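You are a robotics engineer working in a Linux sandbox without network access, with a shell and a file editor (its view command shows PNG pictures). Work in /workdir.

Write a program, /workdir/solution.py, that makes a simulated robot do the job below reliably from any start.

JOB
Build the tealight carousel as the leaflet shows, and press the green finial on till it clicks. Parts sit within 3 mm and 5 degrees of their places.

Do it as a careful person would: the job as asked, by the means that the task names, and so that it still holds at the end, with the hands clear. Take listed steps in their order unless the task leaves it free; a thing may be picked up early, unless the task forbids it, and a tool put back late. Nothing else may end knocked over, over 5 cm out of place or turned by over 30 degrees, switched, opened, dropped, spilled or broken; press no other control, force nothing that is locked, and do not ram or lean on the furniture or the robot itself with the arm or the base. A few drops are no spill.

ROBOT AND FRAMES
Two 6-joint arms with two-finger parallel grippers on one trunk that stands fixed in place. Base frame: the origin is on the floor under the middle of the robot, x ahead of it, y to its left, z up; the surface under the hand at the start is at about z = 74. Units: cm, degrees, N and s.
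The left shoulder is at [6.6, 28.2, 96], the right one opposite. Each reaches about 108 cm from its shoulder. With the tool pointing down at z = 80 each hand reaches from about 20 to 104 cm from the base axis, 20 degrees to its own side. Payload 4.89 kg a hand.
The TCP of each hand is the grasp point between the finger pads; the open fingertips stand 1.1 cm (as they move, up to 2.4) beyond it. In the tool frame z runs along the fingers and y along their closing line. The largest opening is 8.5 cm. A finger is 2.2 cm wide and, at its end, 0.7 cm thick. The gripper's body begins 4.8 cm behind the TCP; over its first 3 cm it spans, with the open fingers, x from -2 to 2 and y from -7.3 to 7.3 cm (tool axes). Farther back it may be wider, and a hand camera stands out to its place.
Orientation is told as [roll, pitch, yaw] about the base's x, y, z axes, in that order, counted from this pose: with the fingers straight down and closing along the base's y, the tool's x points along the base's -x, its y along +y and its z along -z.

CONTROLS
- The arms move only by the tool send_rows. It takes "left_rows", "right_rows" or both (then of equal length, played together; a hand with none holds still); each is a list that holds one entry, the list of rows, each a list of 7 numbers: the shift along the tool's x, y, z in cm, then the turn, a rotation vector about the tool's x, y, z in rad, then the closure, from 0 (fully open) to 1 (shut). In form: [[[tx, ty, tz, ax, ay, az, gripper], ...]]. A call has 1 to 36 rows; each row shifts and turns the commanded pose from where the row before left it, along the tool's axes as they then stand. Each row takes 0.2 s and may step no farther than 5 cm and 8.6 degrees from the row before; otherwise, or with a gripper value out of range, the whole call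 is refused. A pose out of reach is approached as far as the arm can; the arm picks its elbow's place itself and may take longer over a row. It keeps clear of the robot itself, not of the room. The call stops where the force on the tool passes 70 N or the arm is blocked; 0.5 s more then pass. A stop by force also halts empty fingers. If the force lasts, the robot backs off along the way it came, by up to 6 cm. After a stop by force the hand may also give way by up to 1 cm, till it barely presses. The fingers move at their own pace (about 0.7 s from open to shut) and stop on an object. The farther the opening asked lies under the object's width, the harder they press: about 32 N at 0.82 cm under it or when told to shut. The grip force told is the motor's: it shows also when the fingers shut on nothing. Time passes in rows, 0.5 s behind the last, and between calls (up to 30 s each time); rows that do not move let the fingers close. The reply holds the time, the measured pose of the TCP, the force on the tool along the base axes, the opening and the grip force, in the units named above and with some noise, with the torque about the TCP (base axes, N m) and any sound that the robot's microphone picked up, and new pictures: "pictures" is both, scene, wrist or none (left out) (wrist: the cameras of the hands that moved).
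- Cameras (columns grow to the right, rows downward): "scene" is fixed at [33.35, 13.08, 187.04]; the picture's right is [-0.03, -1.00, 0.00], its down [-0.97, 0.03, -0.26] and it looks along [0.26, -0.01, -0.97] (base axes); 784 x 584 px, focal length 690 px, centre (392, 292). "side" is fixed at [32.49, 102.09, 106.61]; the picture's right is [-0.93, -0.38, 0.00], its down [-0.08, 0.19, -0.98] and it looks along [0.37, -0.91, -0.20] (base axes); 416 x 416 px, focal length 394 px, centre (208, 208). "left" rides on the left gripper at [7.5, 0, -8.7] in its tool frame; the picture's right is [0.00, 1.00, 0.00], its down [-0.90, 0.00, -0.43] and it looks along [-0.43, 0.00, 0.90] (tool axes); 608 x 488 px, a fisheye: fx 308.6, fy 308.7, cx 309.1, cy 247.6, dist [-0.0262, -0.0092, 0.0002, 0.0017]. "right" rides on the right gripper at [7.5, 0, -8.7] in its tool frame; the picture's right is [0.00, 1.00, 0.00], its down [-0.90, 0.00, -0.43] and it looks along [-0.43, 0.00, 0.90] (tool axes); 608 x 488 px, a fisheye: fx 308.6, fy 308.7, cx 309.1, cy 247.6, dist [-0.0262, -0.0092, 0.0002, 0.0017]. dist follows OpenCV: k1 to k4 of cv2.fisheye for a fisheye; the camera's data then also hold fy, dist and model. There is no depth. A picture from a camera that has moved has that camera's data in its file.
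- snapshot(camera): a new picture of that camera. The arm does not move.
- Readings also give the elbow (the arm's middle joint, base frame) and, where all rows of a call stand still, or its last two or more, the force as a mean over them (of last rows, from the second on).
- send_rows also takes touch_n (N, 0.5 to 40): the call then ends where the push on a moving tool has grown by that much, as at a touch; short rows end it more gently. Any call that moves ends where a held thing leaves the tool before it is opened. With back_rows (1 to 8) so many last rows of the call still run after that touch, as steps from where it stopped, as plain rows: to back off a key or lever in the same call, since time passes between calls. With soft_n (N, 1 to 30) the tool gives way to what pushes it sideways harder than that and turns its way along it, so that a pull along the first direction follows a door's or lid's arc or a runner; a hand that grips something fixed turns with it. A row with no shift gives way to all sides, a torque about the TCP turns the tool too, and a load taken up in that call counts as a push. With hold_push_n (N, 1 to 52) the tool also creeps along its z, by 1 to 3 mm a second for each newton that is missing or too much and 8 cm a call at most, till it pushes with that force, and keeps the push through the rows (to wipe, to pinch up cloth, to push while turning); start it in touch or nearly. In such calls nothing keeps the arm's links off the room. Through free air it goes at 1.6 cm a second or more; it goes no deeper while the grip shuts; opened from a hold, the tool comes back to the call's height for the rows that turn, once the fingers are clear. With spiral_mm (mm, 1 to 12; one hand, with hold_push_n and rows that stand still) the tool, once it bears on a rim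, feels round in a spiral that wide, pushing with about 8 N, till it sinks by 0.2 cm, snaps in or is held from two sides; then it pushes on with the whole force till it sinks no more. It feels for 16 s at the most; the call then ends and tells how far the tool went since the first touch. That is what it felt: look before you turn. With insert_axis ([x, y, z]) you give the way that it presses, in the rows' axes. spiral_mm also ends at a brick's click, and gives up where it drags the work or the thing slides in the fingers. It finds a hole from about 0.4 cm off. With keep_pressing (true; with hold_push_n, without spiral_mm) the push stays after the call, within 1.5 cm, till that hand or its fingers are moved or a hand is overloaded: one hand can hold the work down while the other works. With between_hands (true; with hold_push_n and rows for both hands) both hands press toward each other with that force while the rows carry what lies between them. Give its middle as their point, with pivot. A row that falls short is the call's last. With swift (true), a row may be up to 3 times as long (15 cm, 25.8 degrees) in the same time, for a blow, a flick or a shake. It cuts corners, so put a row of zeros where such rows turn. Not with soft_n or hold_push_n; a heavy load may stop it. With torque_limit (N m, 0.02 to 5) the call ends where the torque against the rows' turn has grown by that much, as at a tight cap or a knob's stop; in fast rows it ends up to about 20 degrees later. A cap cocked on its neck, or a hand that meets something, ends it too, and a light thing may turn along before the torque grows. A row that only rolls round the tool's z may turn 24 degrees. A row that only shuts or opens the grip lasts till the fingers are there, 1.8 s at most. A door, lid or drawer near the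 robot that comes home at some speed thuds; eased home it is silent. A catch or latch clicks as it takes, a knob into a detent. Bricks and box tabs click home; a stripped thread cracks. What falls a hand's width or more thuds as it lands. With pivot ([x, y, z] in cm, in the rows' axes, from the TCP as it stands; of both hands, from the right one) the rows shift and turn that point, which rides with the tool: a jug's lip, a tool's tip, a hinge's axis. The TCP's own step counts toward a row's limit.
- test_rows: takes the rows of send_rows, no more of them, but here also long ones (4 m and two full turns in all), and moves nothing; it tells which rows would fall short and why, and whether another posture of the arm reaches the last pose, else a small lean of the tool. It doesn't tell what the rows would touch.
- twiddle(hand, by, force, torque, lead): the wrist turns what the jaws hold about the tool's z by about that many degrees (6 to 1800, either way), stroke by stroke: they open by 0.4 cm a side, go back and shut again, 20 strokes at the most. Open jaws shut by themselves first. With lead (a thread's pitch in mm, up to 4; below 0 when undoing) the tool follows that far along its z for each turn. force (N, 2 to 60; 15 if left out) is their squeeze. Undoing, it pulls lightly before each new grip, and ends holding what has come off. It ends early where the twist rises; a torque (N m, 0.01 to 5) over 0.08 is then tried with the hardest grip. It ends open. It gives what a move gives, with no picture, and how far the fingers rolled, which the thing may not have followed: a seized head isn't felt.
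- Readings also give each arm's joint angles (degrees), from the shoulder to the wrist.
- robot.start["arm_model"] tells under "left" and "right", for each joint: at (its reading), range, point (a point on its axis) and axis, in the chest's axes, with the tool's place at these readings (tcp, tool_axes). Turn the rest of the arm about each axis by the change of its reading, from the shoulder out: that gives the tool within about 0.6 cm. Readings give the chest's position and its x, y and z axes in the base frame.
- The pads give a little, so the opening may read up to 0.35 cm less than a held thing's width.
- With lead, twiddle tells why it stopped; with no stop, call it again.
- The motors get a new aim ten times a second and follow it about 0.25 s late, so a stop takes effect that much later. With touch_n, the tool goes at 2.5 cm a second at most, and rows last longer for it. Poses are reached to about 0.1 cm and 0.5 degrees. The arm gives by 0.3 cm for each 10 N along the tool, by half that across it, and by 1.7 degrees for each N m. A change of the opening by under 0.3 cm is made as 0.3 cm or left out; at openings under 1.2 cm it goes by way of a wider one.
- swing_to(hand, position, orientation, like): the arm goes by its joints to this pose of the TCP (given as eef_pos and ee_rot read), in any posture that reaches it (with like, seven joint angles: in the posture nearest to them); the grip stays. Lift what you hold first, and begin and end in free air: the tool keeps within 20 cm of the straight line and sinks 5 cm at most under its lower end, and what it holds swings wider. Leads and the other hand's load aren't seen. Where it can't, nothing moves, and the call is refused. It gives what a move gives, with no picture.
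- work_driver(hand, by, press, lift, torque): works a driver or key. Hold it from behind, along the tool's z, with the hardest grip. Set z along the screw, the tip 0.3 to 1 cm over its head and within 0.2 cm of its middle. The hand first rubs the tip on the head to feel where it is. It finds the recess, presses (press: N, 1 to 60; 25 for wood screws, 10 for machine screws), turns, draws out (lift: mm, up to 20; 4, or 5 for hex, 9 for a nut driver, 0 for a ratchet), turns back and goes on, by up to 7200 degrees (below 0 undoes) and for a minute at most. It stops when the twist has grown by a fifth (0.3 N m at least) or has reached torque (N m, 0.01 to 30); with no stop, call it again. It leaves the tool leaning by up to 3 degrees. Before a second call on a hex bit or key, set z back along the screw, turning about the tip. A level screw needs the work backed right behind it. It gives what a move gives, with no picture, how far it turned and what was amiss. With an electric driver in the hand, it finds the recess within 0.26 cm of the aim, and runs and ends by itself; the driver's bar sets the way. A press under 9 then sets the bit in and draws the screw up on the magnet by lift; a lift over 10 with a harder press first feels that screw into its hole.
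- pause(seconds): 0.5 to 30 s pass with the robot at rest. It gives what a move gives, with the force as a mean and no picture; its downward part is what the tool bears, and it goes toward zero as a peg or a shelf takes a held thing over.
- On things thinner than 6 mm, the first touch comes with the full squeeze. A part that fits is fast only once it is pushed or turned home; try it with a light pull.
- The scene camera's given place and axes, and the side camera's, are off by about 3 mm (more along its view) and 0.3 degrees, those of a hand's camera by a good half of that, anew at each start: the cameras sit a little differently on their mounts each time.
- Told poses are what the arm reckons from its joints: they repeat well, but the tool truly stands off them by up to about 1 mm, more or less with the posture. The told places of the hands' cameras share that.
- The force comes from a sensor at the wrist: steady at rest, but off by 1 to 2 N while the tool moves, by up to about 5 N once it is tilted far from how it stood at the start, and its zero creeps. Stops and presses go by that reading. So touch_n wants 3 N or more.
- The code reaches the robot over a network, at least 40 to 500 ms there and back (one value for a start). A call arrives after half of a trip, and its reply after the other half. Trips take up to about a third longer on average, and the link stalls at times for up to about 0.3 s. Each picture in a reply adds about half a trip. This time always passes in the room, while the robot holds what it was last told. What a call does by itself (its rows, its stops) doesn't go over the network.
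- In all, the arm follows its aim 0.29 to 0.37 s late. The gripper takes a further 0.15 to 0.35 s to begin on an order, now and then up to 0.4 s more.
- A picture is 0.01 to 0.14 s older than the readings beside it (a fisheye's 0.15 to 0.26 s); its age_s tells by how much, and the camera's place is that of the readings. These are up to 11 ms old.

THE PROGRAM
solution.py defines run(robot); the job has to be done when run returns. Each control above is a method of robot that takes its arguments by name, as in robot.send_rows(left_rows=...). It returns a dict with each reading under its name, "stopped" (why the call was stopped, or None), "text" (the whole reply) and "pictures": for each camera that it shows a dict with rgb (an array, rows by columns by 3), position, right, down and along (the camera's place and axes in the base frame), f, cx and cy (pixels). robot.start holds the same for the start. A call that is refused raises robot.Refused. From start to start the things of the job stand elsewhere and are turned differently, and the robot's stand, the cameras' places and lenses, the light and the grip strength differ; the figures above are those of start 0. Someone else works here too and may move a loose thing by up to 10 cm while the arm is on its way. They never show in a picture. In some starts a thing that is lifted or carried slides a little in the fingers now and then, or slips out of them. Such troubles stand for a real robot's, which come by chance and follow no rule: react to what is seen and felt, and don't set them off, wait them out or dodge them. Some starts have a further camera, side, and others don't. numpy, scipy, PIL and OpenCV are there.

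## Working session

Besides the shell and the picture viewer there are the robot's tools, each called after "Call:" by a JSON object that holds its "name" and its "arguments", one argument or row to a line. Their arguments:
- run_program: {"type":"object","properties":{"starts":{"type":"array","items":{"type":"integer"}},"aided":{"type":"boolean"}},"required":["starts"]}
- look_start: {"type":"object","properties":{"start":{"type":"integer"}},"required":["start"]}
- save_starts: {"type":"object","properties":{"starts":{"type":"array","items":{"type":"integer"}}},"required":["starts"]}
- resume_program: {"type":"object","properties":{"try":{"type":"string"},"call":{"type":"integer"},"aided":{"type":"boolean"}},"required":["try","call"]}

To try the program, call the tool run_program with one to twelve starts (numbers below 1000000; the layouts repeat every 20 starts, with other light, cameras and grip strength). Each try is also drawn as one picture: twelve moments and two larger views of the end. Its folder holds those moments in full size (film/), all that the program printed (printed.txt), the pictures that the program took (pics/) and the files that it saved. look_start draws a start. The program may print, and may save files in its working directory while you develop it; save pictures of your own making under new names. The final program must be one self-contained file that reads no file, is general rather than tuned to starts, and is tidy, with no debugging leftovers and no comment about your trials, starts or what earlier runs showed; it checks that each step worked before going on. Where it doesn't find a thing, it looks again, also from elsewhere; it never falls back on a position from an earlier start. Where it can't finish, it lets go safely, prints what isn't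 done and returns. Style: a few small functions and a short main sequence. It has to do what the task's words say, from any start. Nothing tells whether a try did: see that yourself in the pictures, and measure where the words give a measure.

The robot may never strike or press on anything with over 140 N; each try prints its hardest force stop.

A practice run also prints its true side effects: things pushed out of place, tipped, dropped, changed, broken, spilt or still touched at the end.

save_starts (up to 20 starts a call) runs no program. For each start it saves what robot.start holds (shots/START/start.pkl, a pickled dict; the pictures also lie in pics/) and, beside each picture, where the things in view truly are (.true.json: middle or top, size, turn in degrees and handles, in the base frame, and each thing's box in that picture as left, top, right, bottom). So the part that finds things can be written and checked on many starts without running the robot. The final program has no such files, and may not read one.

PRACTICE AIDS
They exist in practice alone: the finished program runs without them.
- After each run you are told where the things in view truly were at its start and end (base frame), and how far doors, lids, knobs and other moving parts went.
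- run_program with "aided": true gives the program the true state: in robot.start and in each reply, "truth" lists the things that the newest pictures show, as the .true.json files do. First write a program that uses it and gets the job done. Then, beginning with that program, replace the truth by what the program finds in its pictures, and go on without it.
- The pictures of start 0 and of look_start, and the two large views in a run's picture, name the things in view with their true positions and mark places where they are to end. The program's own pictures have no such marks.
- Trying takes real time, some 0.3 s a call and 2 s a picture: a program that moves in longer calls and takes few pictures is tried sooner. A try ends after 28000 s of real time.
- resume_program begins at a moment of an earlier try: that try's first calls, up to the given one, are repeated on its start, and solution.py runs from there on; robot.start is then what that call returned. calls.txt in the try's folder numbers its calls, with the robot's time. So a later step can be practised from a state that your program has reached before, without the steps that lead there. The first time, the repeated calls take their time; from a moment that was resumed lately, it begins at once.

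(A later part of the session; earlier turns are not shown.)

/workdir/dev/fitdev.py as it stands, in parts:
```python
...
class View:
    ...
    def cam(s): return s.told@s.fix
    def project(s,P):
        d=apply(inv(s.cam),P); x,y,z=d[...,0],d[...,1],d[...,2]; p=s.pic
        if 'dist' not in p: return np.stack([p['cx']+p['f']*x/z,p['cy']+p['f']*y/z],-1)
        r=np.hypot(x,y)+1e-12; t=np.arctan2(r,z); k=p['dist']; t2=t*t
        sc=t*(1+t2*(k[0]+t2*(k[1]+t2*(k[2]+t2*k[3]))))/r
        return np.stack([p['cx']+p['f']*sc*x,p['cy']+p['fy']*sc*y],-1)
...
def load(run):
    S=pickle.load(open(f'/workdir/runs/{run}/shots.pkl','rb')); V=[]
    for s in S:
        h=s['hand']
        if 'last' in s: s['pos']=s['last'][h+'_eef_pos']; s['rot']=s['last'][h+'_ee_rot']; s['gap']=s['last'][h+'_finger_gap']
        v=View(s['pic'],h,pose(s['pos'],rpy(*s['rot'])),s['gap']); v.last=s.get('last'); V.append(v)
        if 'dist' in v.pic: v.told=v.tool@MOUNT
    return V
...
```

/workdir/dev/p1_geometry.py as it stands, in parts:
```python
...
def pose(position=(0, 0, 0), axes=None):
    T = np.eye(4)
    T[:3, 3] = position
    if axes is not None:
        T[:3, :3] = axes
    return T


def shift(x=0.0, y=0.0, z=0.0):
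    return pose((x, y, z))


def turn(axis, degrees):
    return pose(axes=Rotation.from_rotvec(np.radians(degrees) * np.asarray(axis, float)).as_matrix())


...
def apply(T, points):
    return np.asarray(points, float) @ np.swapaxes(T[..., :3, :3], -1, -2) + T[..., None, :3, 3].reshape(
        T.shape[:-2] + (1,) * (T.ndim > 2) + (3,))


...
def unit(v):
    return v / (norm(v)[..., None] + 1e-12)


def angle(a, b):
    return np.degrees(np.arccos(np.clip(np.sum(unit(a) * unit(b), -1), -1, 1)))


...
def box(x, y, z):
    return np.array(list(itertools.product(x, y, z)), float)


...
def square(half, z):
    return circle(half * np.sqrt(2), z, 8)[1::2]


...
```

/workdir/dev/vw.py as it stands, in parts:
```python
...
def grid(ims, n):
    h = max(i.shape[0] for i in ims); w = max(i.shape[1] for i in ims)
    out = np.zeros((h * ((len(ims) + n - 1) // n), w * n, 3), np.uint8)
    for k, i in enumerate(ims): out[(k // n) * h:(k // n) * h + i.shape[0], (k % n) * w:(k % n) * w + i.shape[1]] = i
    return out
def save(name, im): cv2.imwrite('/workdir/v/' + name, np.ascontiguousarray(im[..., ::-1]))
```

View /workdir/start0/pics/000_scene.png

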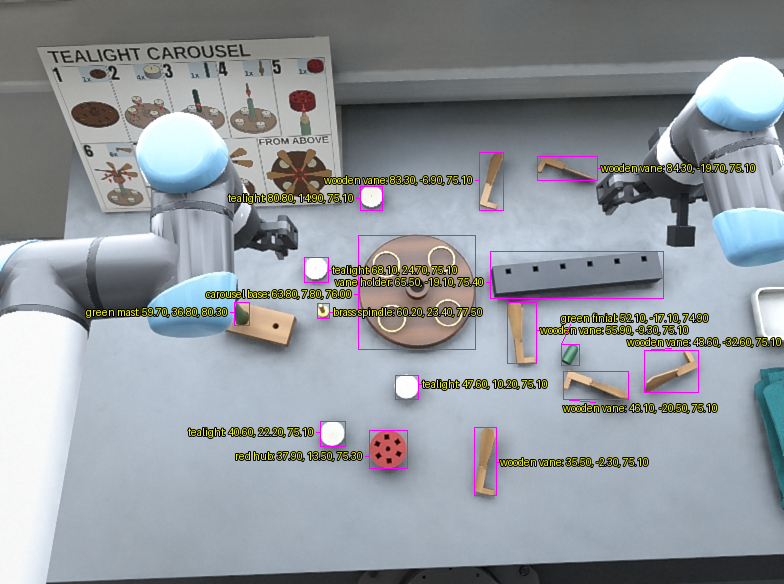

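```bash
cd /workdir; cat shots/6/pics/000_scene.true.json | head -c 4500; echo; python3 -c "
import pickle
d=pickle.load(open('shots/6/start.pkl','rb'))
print(d.keys()); print(d['arm_model'])
print({k:v for k,v in d['pictures']['left'].items() if k!='rgb'})
"; ls v; ls shots/6/pics
```

```text
{"time_s": 0.0, "things": [{"name": "carousel base", "centre": [69.1, 15.9, 76.0], "size": [19.6, 19.6, 4.0], "yaw": -93.0, "tilt": 0, "foot_top_z": [74.0, 78.0], "box": [326, 263, 431, 367]}, {"name": "tealight", "centre": [54.4, 11.7, 75.1], "size": [3.8, 3.8, 2.3], "yaw": -178.0, "tilt": 0, "foot_top_z": [74.0, 76.3], "box": [323, 239, 343, 261]}, {"name": "tealight", "centre": [43.3, 12.0, 75.1], "size": [3.8, 3.8, 2.3], "yaw": -81.0, "tilt": 0, "foot_top_z": [74.0, 76.3], "box": [307, 187, 327, 209]}, {"name": "tealight", "centre": [60.2, 34.2, 75.1], "size": [3.8, 3.8, 2.3], "yaw": 119.0, "tilt": 0, "foot_top_z": [74.0, 76.3], "box": [443, 230, 464, 251]}, {"name": "tealight", "centre": [49.7, 35.5, 75.1], "size": [3.8, 3.8, 2.3], "yaw": 75.0, "tilt": 0, "foot_top_z": [74.0, 76.3], "box": [431, 179, 451, 200]}, {"name": "green mast", "centre": [69.0, 37.1, 80.3], "size": [2.2, 2.2, 11.5], "yaw": 91.0, "tilt": 0, "foot_top_z": [74.6, 86.1], "box": [479, 258, 500, 283]}, {"name": "brass spindle", "centre": [83.9, 8.2, 77.5], "size": [1.8, 1.8, 7.0], "yaw": -72.0, "tilt": 0, "foot_top_z": [74.0, 81.0], "box": [360, 398, 370, 408]}, {"name": "red hub", "centre": [46.9, 2.1, 75.3], "size": [5.8, 5.8, 2.6], "yaw": 71.0, "tilt": 0, "foot_top_z": [74.0, 76.6], "box": [257, 214, 290, 246]}, {"name": "wooden vane", "centre": [47.7, -9.3, 75.1], "size": [10.0, 3.4, 3.7], "yaw": 11.0, "tilt": 90, "foot_top_z": [72.7, 77.5], "box": [199, 228, 238, 272]}, {"name": "wooden vane", "centre":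 [84.1, -9.5, 75.1], "size": [10.0, 3.4, 3.7], "yaw": -91.0, "tilt": 90, "foot_top_z": [72.7, 77.5], "box": [245, 419, 302, 454]}, {"name": "wooden vane", "centre": [58.6, -9.7, 75.1], "size": [10.0, 3.4, 3.7], "yaw": 124.0, "tilt": 90, "foot_top_z": [72.7, 77.5], "box": [210, 281, 246, 333]}, {"name": "wooden vane", "centre": [61.0, -24.1, 75.2], "size": [10.0, 3.4, 3.7], "yaw": -75.0, "tilt": 132, "foot_top_z": [72.7, 77.7], "box": [133, 323, 187, 361]}, {"name": "wooden vane", "centre": [63.9, -37.2, 75.1], "size": [10.0, 3.4, 3.7], "yaw": -154.0, "tilt": 90, "foot_top_z": [72.7, 77.5], "box": [73, 363, 123, 407]}, {"name": "wooden vane", "centre": [73.0, -26.0, 76.5], "size": [10.0, 3.4, 3.7], "yaw": 0.0, "tilt": 2, "foot_top_z": [74.5, 78.5], "box": [153, 382, 178, 438]}, {"name": "green finial", "centre": [52.9, -20.6, 74.9], "size": [1.8, 1.8, 3.4], "yaw": 130.0, "tilt": 90, "foot_top_z": [74.0, 75.8], "box": [159, 289, 176, 308]}, {"name": "vane holder", "centre": [67.2, -14.5, 75.4], "size": [28.0, 4.8, 2.8], "yaw": -90.0, "tilt": 0, "foot_top_z": [74.0, 76.8], "box": [140, 320, 297, 396]}]}
dict_keys(['stopped', 'text', 'clock', 'left_eef_pos', 'left_ee_rot', 'left_force', 'left_wrist_torque', 'left_finger_gap', 'left_finger_force', 'left_joint angles', 'left_elbow', 'right_eef_pos', 'right_ee_rot', 'right_force', 'right_wrist_torque', 'right_finger_gap', 'right_finger_force', 'right_joint angles', 'right_elbow', 'chest position', 'chest axes', 'pictures', 'arm_model'])
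{'left': {'at': [-1.93, 0.01, 0.0, 102.38, 102.39, 90.03, -1.91], 'range': [[-170.0, 170.0], [-95.0, 112.0], [0.0, 0.0], [2.0, 164.0], [-66.0, 273.0], [-170.0, 170.0], [-175.0, 175.0]], 'point': [[6.0, 42.0, 0.0], [6.47, 28.21, 0.0], [6.47, 28.21, 0.0], [6.03, 41.3, 42.5], [44.3, 42.59, 34.09], [44.73, 29.9, 34.09], [54.72, 30.24, 24.09]], 'axis': [[0.0, 0.0, -1.0], [-0.0337, 0.9994, 0.0], [0.0, 0.0, 0.0], [-0.0337, 0.9994, 0.0], [0.0337, -0.9994, 0.0], [0.9994, 0.0337, 0.0], [0.0, -0.0006, 1.0]], 'slides': [False, False, False, False, False, False, False], 'tcp': [54.72, 30.25, 9.88], 'tool_axes': [[-1.0, -0.0004, 0.0], [-0.0004, 1.0, 0.0006], [0.0, 0.0006, -1.0]]}, 'right': {'at': [0.68, 15.17, 0.0, 95.42, 110.54, 89.91, 0.65], 'range': [[-170.0, 170.0], [-95.0, 112.0], [0.0, 0.0], [2.0, 164.0], [-66.0, 273.0], [-170.0, 170.0], [-175.0, 175.0]], 'point': [[6.0, -42.0, 0.0], [5.84, -28.2, 0.0], [5.84, -28.2, 0.0], [17.12, -41.17, 41.02], [53.81, -40.74, 27.23], [53.66, -28.04, 27.23], [63.65, -27.9, 17.22]], 'axis': [[0.0, 0.0, 1.0], [-0.0118, 0.9999, 0.0], [0.0, 0.0, 0.0], [-0.0118, 0.9999, 0.0], [0.0118, -0.9999, 0.0], [-0.9999, -0.0118, 0.0008], [-0.0008, 0.0015, -1.0]], 'slides': [False, False, False, False, False, False, False], 'tcp': [63.64, -27.88, 3.02], 'tool_axes': [[-1.0, -0.0004, 0.0008], [-0.0004, 1.0, 0.0015], [-0.0008, 0.0015, -1.0]]}}
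{'position': array([ 47.12,  30.26, 114.58]), 'right': array([7.e-04, 1.e+00, 8.e-04]), 'down': array([ 9.029e-01, -9.000e-04,  4.298e-01]), 'along': array([ 4.298e-01,  4.000e-04, -9.029e-01]), 'f': 308.6, 'cx': 309.1, 'cy': 247.6, 'fy': 308.7, 'dist': array([-0.0262, -0.0092,  0.0002,  0.0017]), 'model': 'fisheye', 'age_s': 0.228}
a.png
b.png
l.png
m0.png
m1.png
m2.png
m3.png
m4.png
r.png
000_left.json
000_left.png
000_left.true.json
000_right.json
000_right.png
000_right.true.json
000_scene.json
000_scene.png
000_scene.true.json
000_side.json
000_side.png
000_side.true.json
```

View /workdir/v/m0.png

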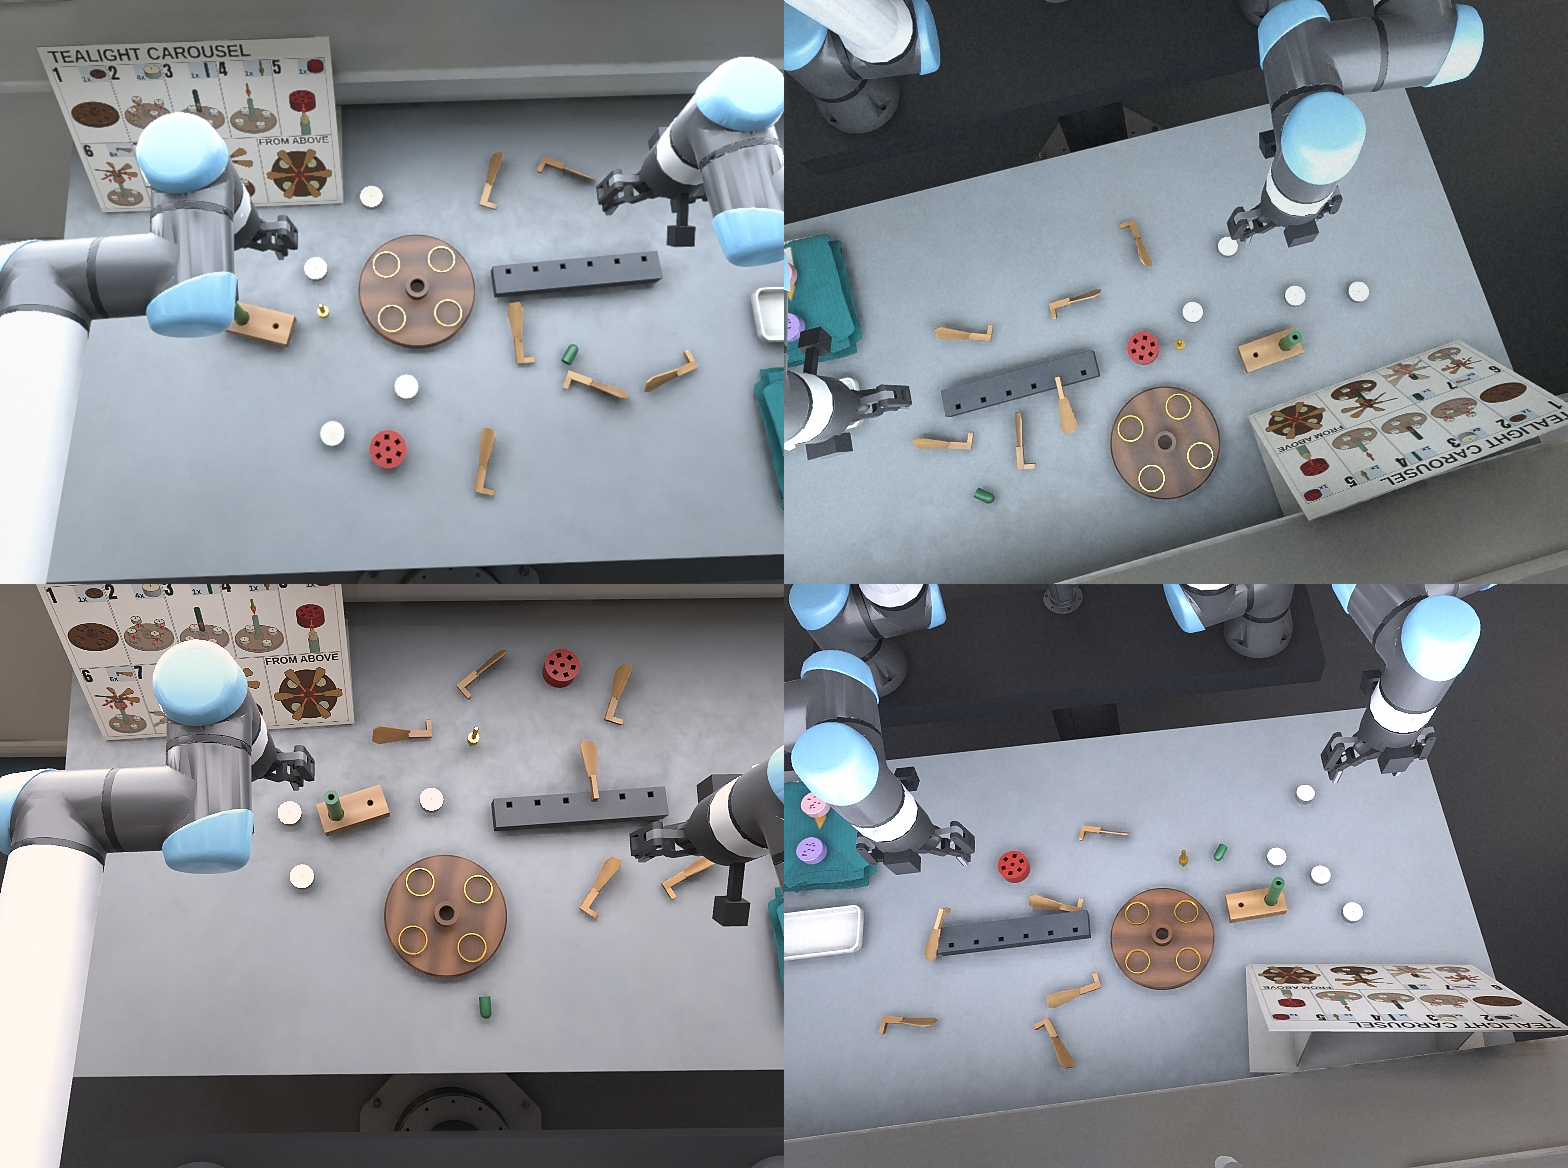

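View /workdir/v/m1.png

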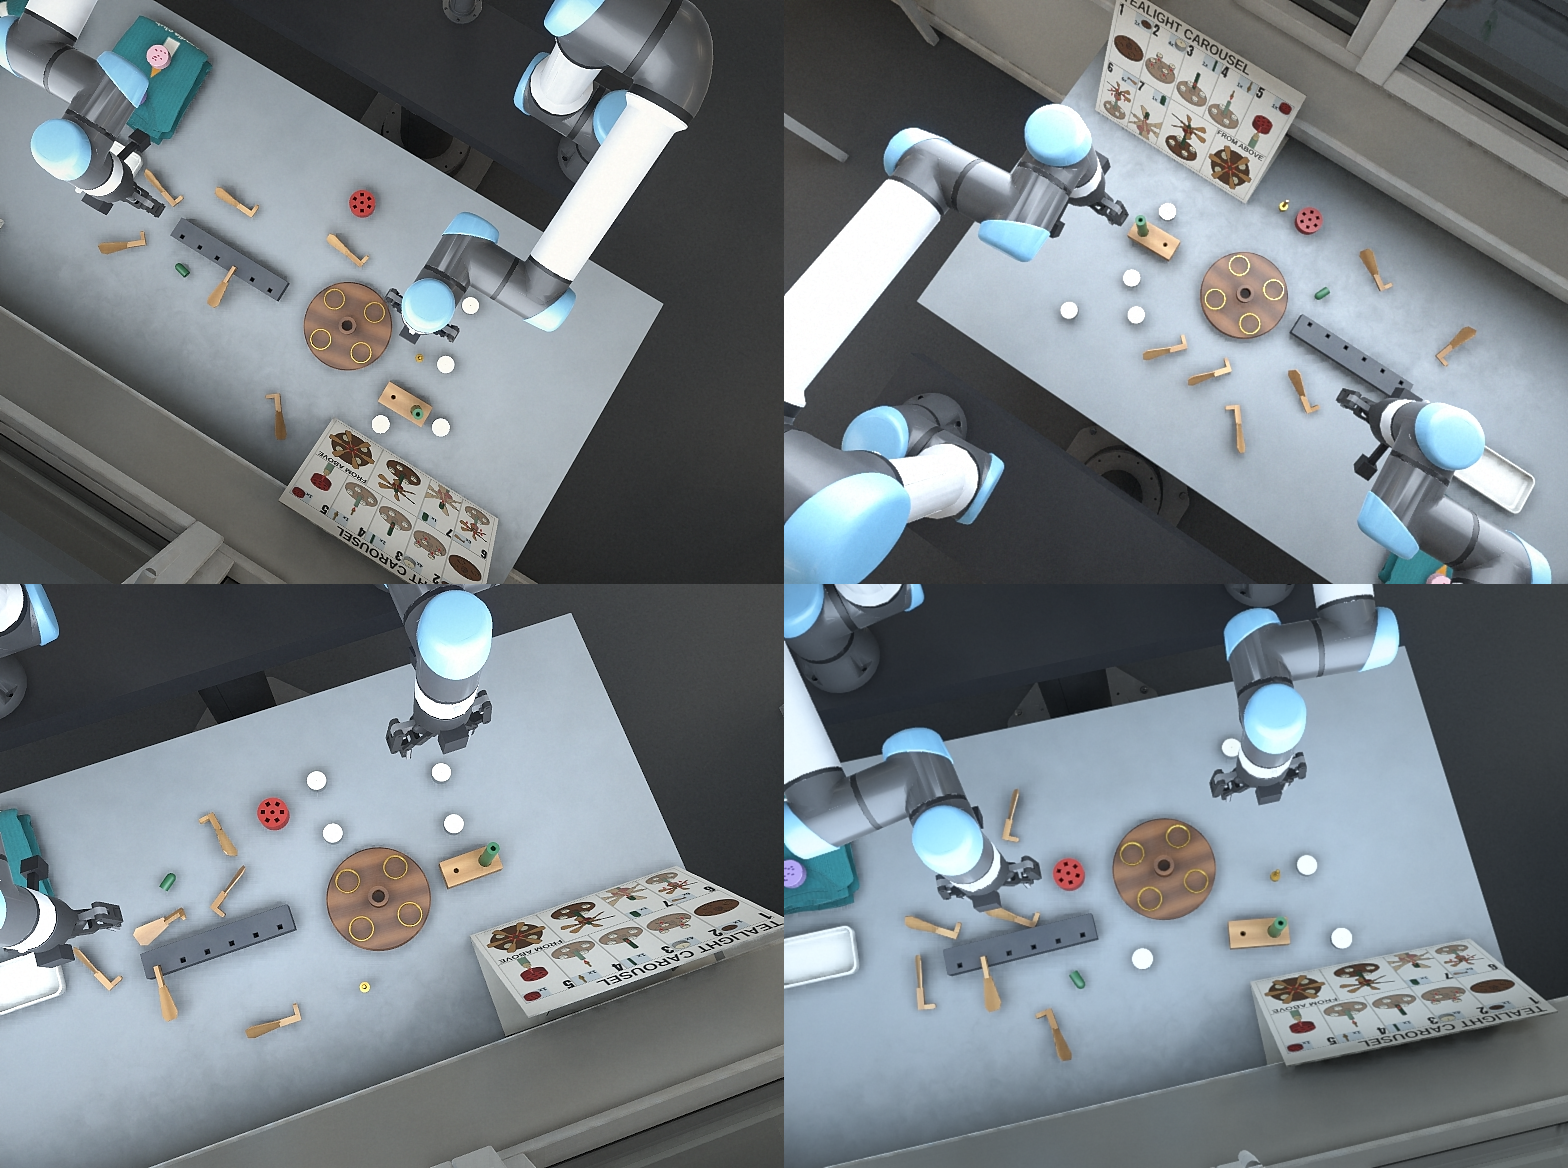

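```bash
cd /workdir/dev; cat > t1.py <<'EOF'
from fitdev import *
import json
np.set_printoptions(precision=3,suppress=True,linewidth=200)
def truth(s,cam='scene'):
    return json.load(open(f'../shots/{s}/pics/000_{cam}.true.json'))['things']
stats={}
for s in range(20):
    d=pickle.load(open(f'../shots/{s}/start.pkl','rb')); v=View(d['pictures']['scene'])
    a,b=np.meshgrid(np.arange(35,90,1.),np.arange(-40,50,1.))
    def samp(P): q=v.project(P.reshape(-1,1,3)).astype(np.float32); return cv2.remap(v.img,q[...,0],q[...,1],cv2.INTER_LINEAR).reshape(-1,3)
    white=np.median(samp(np.stack([a,b,0*a+74],-1)),0)
    print(s,white.round(),np.round(d['pictures']['scene']['position']),d['left_eef_pos'],d['right_eef_pos'],d['chest position'],[ (t['centre'],t['yaw'],t['size']) for c in d['pictures'] for t in truth(s,c) if 'leaflet' in t['name']][:1])
    for t in truth(s):
        c=np.array(t['centre']); n=t['name'].split()[-1]; T=pose(c)@turn(Z,t['yaw'])
        off={'base':[[4,0,-.2],[-4,0,-.2],[0,4,-.2],[0,-4,-.2],[8,0,-.2],[0,8,-.2]],'tealight':[[1,0,.6],[-1,0,.6]],'mast':[[0,0,2],[0,0,4]],'spindle':[[0,0,0],[0,0,-.5]],'hub':[[2.5,0,1.3],[-2.5,0,1.3]],'vane':[[-3.5,0,-.5],[2,0,0],[3,0,0]],'finial':[[0,0,0]],'holder':[[0,-1,1.4],[5,-1,1.4]]}.get(n)
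        if off is None: continue
        col=samp(apply(T,off))/white
        stats.setdefault(n,[]).append(np.median(cv2.cvtColor(col[None].astype(np.float32),cv2.COLOR_RGB2HSV)[0],0))
for n,a in stats.items():
    a=np.array(a); a[:,0]=(a[:,0]+60)%360-60
    print(n,[np.percentile(a[:,k],[8,25,50,75,92]).round(2).tolist() for k in range(3)])
EOF
python3 t1.py
```

```text
0 [171. 181. 192.] [ 33.  13. 187.] [62.3, 31.08, 102.39] [68.19, -22.52, 99.24] [0.0, 0.0, 96.01] []
1 [158. 171. 181.] [ 82.   1. 189.] [59.1, 21.56, 105.82] [69.41, -37.9, 106.15] [-0.01, 0.01, 96.01] []
2 [172. 172. 178.] [ 36.  14. 188.] [63.42, 30.49, 102.4] [52.61, -19.35, 108.62] [-0.01, -0.0, 95.98] []
3 [172. 179. 194.] [102.  12. 188.] [59.17, 45.45, 108.37] [63.38, -19.54, 103.76] [-0.01, -0.0, 96.0] []
4 [161. 169. 176.] [ 68.  28. 229.] [57.91, 28.27, 99.34] [66.51, -26.55, 107.14] [0.01, -0.02, 96.01] []
5 [184. 196. 207.] [ 44.   6. 195.] [59.98, 34.14, 103.83] [55.7, -26.16, 99.17] [0.01, -0.01, 96.02] []
6 [172. 185. 197.] [ 88.  11. 193.] [54.73, 30.26, 105.9] [63.63, -27.88, 99.01] [-0.0, 0.02, 96.0] []
7 [159. 177. 194.] [ 94.   6. 224.] [56.45, 26.67, 101.46] [63.63, -15.94, 102.91] [-0.0, 0.0, 96.0] []
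8 [164. 176. 185.] [ 34.  18. 186.] [61.67, 52.09, 106.67] [55.8, -5.65, 102.95] [0.01, -0.0, 96.0] []
9 [159. 169. 178.] [ 97.   4. 187.] [53.22, 17.54, 100.12] [58.04, -18.44, 99.61] [-0.01, -0.02, 96.01] []
10 [171. 176. 185.] [ 19. -28. 221.] [61.44, 27.97, 102.73] [60.08, -27.63, 100.49] [0.01, -0.01, 96.0] []
11 [154. 161. 169.] [ 65.  19. 192.] [52.21, 35.89, 101.55] [64.69, -23.85, 101.1] [0.01, 0.01, 95.99] []
12 [190. 204. 218.] [ 60. -12. 188.] [69.69, 35.55, 103.21] [61.64, -27.81, 102.92] [0.01, -0.01, 95.99] [([85.6, 44.7, 87.3], -94.0, [42.0, 19.3, 26.5])]
13 [163. 170. 177.] [ 71.   3. 189.] [52.66, 19.19, 107.13] [63.23, -19.1, 106.45] [0.0, -0.0, 96.0] []
14 [164. 175. 189.] [ 25.  -4. 186.] [54.97, 37.8, 105.88] [58.74, -9.02, 102.88] [-0.01, -0.01, 96.01] []
15 [164. 177. 194.] [ 10.  -1. 218.] [52.8, 34.34, 102.79] [62.95, -10.17, 98.67] [-0.01, 0.0, 96.01] []
16 [175. 183. 197.] [ 43.  11. 183.] [56.87, 33.44, 102.2] [61.14, -15.15, 102.88] [-0.0, -0.0, 95.99] []
17 [165. 171. 183.] [ 12. -11. 190.] [53.68, 35.14, 107.06] [62.92, -14.36, 107.3] [0.0, 0.0, 96.01] []
18 [162. 172. 182.] [ 84.  16. 195.] [61.51, 38.07, 107.97] [52.42, -19.93, 102.7] [0.01, 0.0, 96.0] []
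19 [173. 175. 179.] [ 66.  -2. 192.] [52.27, 28.94, 99.35] [58.23, -16.56, 103.51] [0.01, 0.01, 96.0] []
base [[18.4, 19.25, 19.63, 19.91, 20.3], [0.25, 0.26, 0.32, 0.35, 0.39], [0.81, 0.84, 0.87, 0.93, 0.99]]
tealight [[26.89, 29.71, 31.92, 35.21, 43.34], [0.07, 0.1, 0.11, 0.12, 0.13], [1.11, 1.41, 1.47, 1.5, 1.55]]
mast [[113.25, 120.97, 126.32, 138.61, 139.45], [0.23, 0.26, 0.32, 0.35, 0.47], [0.42, 0.49, 0.69, 0.77, 0.86]]
spindle [[36.91, 37.71, 39.51, 42.2, 45.8], [0.23, 0.35, 0.51, 0.64, 0.71], [0.71, 0.82, 1.01, 1.23, 1.39]]
hub [[1.06, 1.78, 2.07, 125.61, 179.48], [0.33, 0.4, 0.51, 0.58, 0.64], [0.7, 0.88, 1.0, 1.11, 1.14]]
vane [[26.85, 28.74, 29.81, 30.79, 211.28], [0.02, 0.07, 0.4, 0.48, 0.52], [0.55, 0.68, 0.88, 1.1, 1.24]]
finial [[135.47, 137.32, 138.42, 140.7, 146.31], [0.21, 0.26, 0.32, 0.4, 0.42], [0.55, 0.62, 0.72, 0.85, 0.88]]
holder [[28.61, 167.97, 222.69, 225.2, 227.11], [0.04, 0.05, 0.06, 0.07, 0.36], [0.43, 0.64, 0.68, 0.79, 1.21]]
```

```bash
cd /workdir/dev; cat > t2.py <<'EOF'
from fitdev import *
W=load('003_start0')
d=pickle.load(open('../shots/12/start.pkl','rb'))
d3=pickle.load(open('../shots/3/start.pkl','rb'))
ims=[W[i].rgb for i in (0,2,5)]+[d['pictures']['scene']['rgb'][:488,:608]]
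vw.save('a.png',vw.grid(ims,2))
for i in range(6): print(i,W[i].cam[:3,3].round(1))
EOF
python3 t2.py
```

```text
0 [ 75.7  54.  102.8]
1 [ 75.6  41.9 102.8]
2 [ 75.7  30.  102.9]
3 [69.6 30.2 91.9]
4 [69.7 41.8 91.9]
5 [69.6 54.1 91.8]
```

View /workdir/v/a.png

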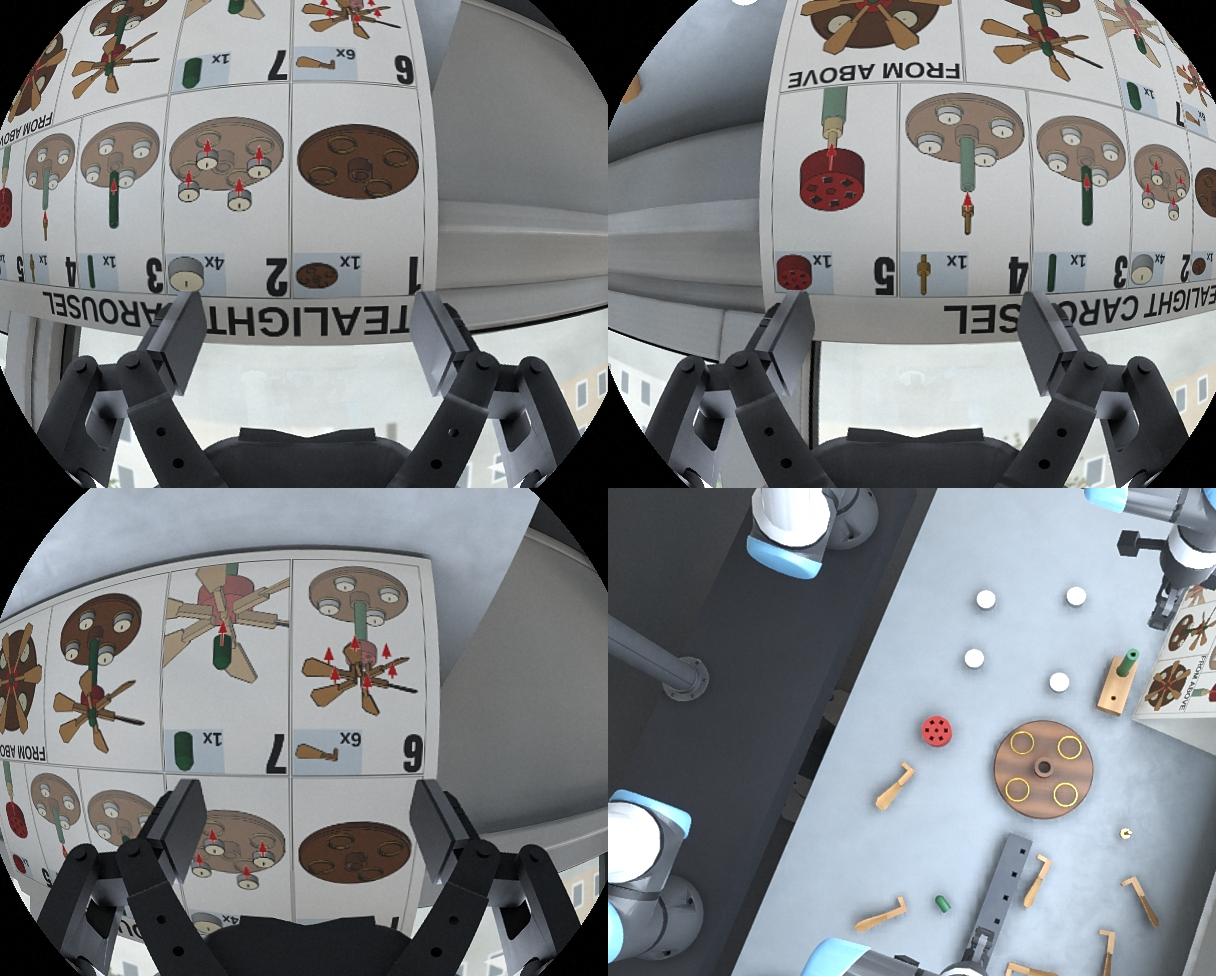

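```bash
cd /workdir/dev; cat > t2.py <<'EOF'
from fitdev import *
np.set_printoptions(precision=2,suppress=True,linewidth=200)
V=load('005_start0'); v=V[43]
px=np.array([(37,42),(329,36),(343,204),(104,212)],float)
def card(x): 
    T=shift(x[0],x[1],74)@turn(Z,x[2])
    return T,apply(T,[[x[3],21,26.5],[x[3],-21,26.5],[0,-21,0.1],[0,21,0.1]])
r=least_squares(lambda x:(v.project(card(x)[1])-px).ravel(),[80,40,0,10]); print(r.x,r.fun)
T,c=card(r.x); L=np.hypot(r.x[3],26.4); print(L,np.degrees(np.arctan2(r.x[3],26.4)))
up=unit(c[0]-c[3]); right=unit(c[2]-c[3])
a,b=np.meshgrid(np.arange(-22,22,.05),np.arange(31,-1,-.05))
P=(c[2]+c[3])/2+a[...,None]*right+b[...,None]*up
q=v.project(P).astype(np.float32); im=cv2.remap(v.rgb,q[...,0],q[...,1],cv2.INTER_CUBIC)
for k in range(-20,21,5): cv2.line(im,(int((k+22)*20),0),(int((k+22)*20),640),(0,0,255),1); cv2.putText(im,str(-k),(int((k+22)*20),12),0,.45,(255,0,0))
for k in range(0,31,5): cv2.line(im,(0,int((31-k)*20)),(880,int((31-k)*20)),(0,0,255),1); cv2.putText(im,str(k),(0,int((31-k)*20)),0,.45,(255,0,0))
vw.save('a.png',vw.grid([im,v.rgb],2))
EOF
python3 t2.py
```

```text
[79.97 41.12 -0.19 15.42] [ 0.41  0.85  0.25 -0.8   0.03  0.59 -0.83 -0.66]
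30.572629106396196 30.286149114478718
```

View /workdir/v/a.png

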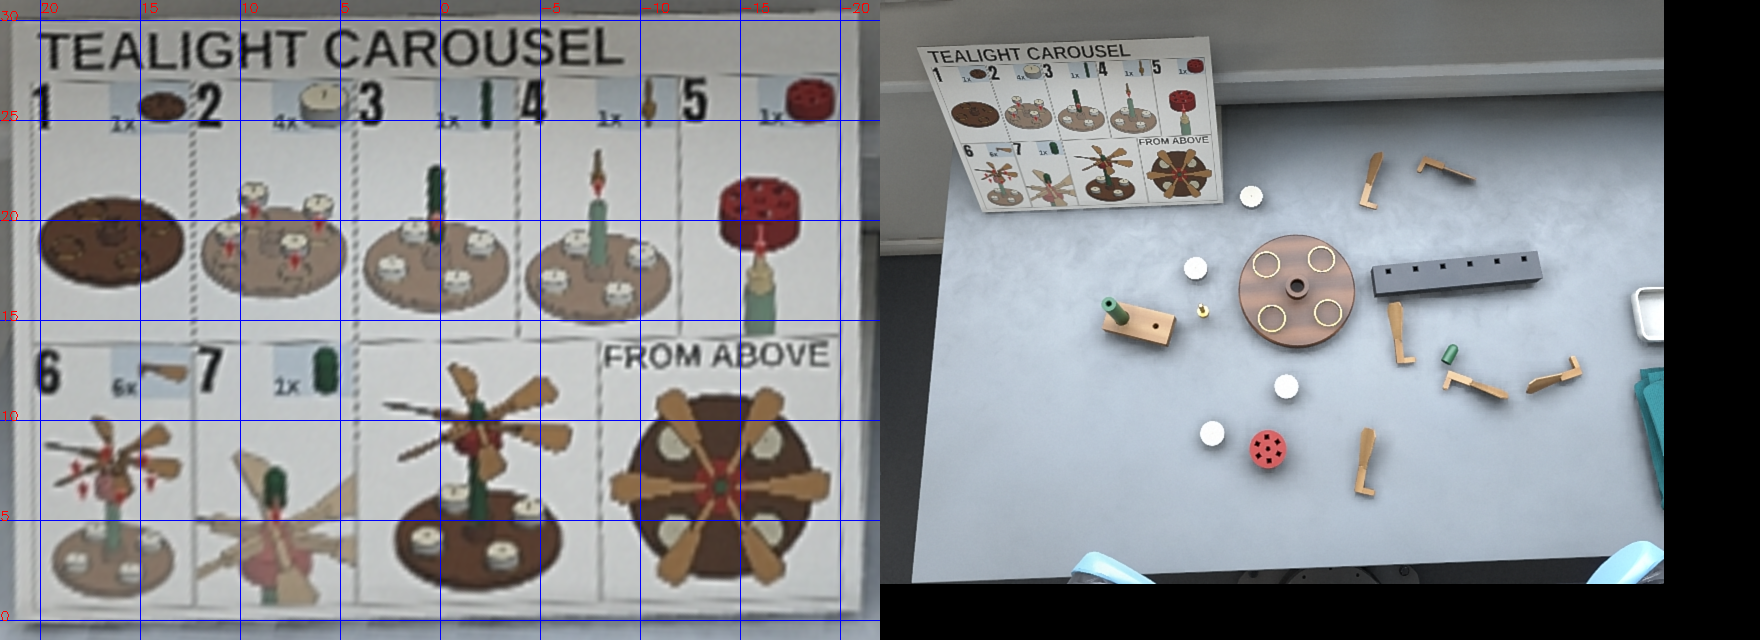

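```bash
cd /workdir/dev; cat > t2.py <<'EOF'
from p1_geometry import *
np.set_printoptions(precision=3,suppress=True,linewidth=200)
BL=shift(z=0.6)@turn(X,30)
blade=apply(BL,[(x,s*y,z) for x,y in ((3.3,.9),(8.5,1.9),(9.6,1.2)) for s in (1,-1) for z in (-.1,.1)])
solids=[box((-.4,3.6),(-.39,.39),(0,1.2)),np.vstack([square(.4,0),square(.4,-1.74),square(.24,-2)]),blade]
P=np.random.rand(400000,3)*[10.2,4,4]+[-.5,-2,-2.2]
ins=np.zeros(len(P),bool)
for s in solids:
    e=ConvexHull(s).equations; ins|=(P@e[:,:3].T+e[:,3]).max(1)<0
com=P[ins].mean(0); print(com)
H=ConvexHull(np.vstack(solids))
for e,t in zip(H.equations,H.simplices):
    p=com-(com@e[:3]+e[3])*e[:3]; A=H.points[t]
    w=np.linalg.lstsq(np.vstack([A.T,np.ones(3)]),np.r_[p,1],rcond=None)[0]
    if w.min()>-.15: print(-e[:3],'tilt',angle(-e[:3],Z).round(),'h',-(com@e[:3]+e[3]).round(2),w)
EOF
python3 t2.py; python3 - <<'EOF'
import json
for s in range(20):
    for t in json.load(open(f'/workdir/shots/{s}/pics/000_scene.true.json'))['things']:
        if 'vane' in t['name'] and 'holder' not in t['name'] and t['tilt']!=90: print(s,t['centre'],t['yaw'],t['tilt'],t['foot_top_z'])
EOF
```

```text
[ 3.556 -0.002  0.37 ]
[ 0.144  0.99  -0.008] tilt 90.0 h 0.96 [0.409 0.429 0.162]
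[-0.236 -0.486  0.842] tilt 33.0 h 1.33 [-0.036  0.612  0.424]
[ 0.     0.746 -0.666] tilt 132.0 h 0.84 [0.579 0.237 0.184]
[-0.167 -0.702  0.692] tilt 46.0 h 1.26 [ 0.455  0.57  -0.025]
[-0.102  0.497 -0.862] tilt 149.0 h 0.91 [ 0.037 -0.029  0.992]
[-0.077  0.391 -0.917] tilt 157.0 h 0.92 [ 0.028 -0.018  0.991]
[-0.     0.215 -0.977] tilt 168.0 h 0.89 [0.099 0.77  0.132]
[ 0.144 -0.99  -0.   ] tilt 90.0 h 0.97 [0.423 0.148 0.429]
[ 0.852 -0.     0.524] tilt 58.0 h 4.47 [0.527 0.379 0.094]
[ 1. -0. -0.] tilt 90.0 h 3.96 [0.493 0.308 0.199]
1 [73.0, -17.6, 76.5] 0.0 2 [74.5, 78.5]
2 [72.6, -18.7, 76.5] 4.0 2 [74.5, 78.5]
3 [65.8, -28.7, 76.3] -25.0 22 [72.7, 79.8]
4 [73.0, -12.2, 76.5] 0.0 2 [74.5, 78.5]
6 [61.0, -24.1, 75.2] -75.0 132 [72.7, 77.7]
6 [73.0, -26.0, 76.5] 0.0 2 [74.5, 78.5]
7 [74.5, -25.1, 76.5] 2.0 2 [74.5, 78.5]
8 [71.2, -12.2, 76.5] 0.0 2 [74.5, 78.5]
11 [69.0, -0.7, 76.5] 6.0 2 [74.5, 78.5]
15 [68.0, -3.0, 76.5] 0.0 2 [74.5, 78.5]
```

```bash
cd /workdir/dev; cat > t2.py <<'EOF'
from fitdev import *
V=load('005_start0'); W=load('003_start0')
vs=[V[13],V[14],W[12],W[17],V[15],W[9],V[17],V[19],V[0],V[8],V[22],V[30],V[35],V[37],V[39],V[41]]
ims=[]
for v in vs:
    im=v.img; s=1-im.min(2)/(im.max(2)+1); val=im.max(2)
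    white=np.median(im[(s<.25)&(val>np.percentile(val,50))],0)
    print(white.round(),end=' ')
    ims.append(cv2.resize(v.rgb,None,fx=.7,fy=.7,interpolation=cv2.INTER_AREA))
vw.save('a.png',vw.grid(ims,4))
EOF
python3 t2.py
```

```text
[176. 185. 198.] [196. 207. 223.] [193. 202. 215.] [170. 179. 193.] [204. 215. 229.] [187. 198. 212.] [199. 211. 226.] [201. 210. 223.] [188. 200. 215.] [183. 194. 209.] [200. 211. 240.] [198. 209. 237.] [212. 224. 252.] [192. 204. 232.] [207. 217. 243.] [201. 212. 242.] 
```

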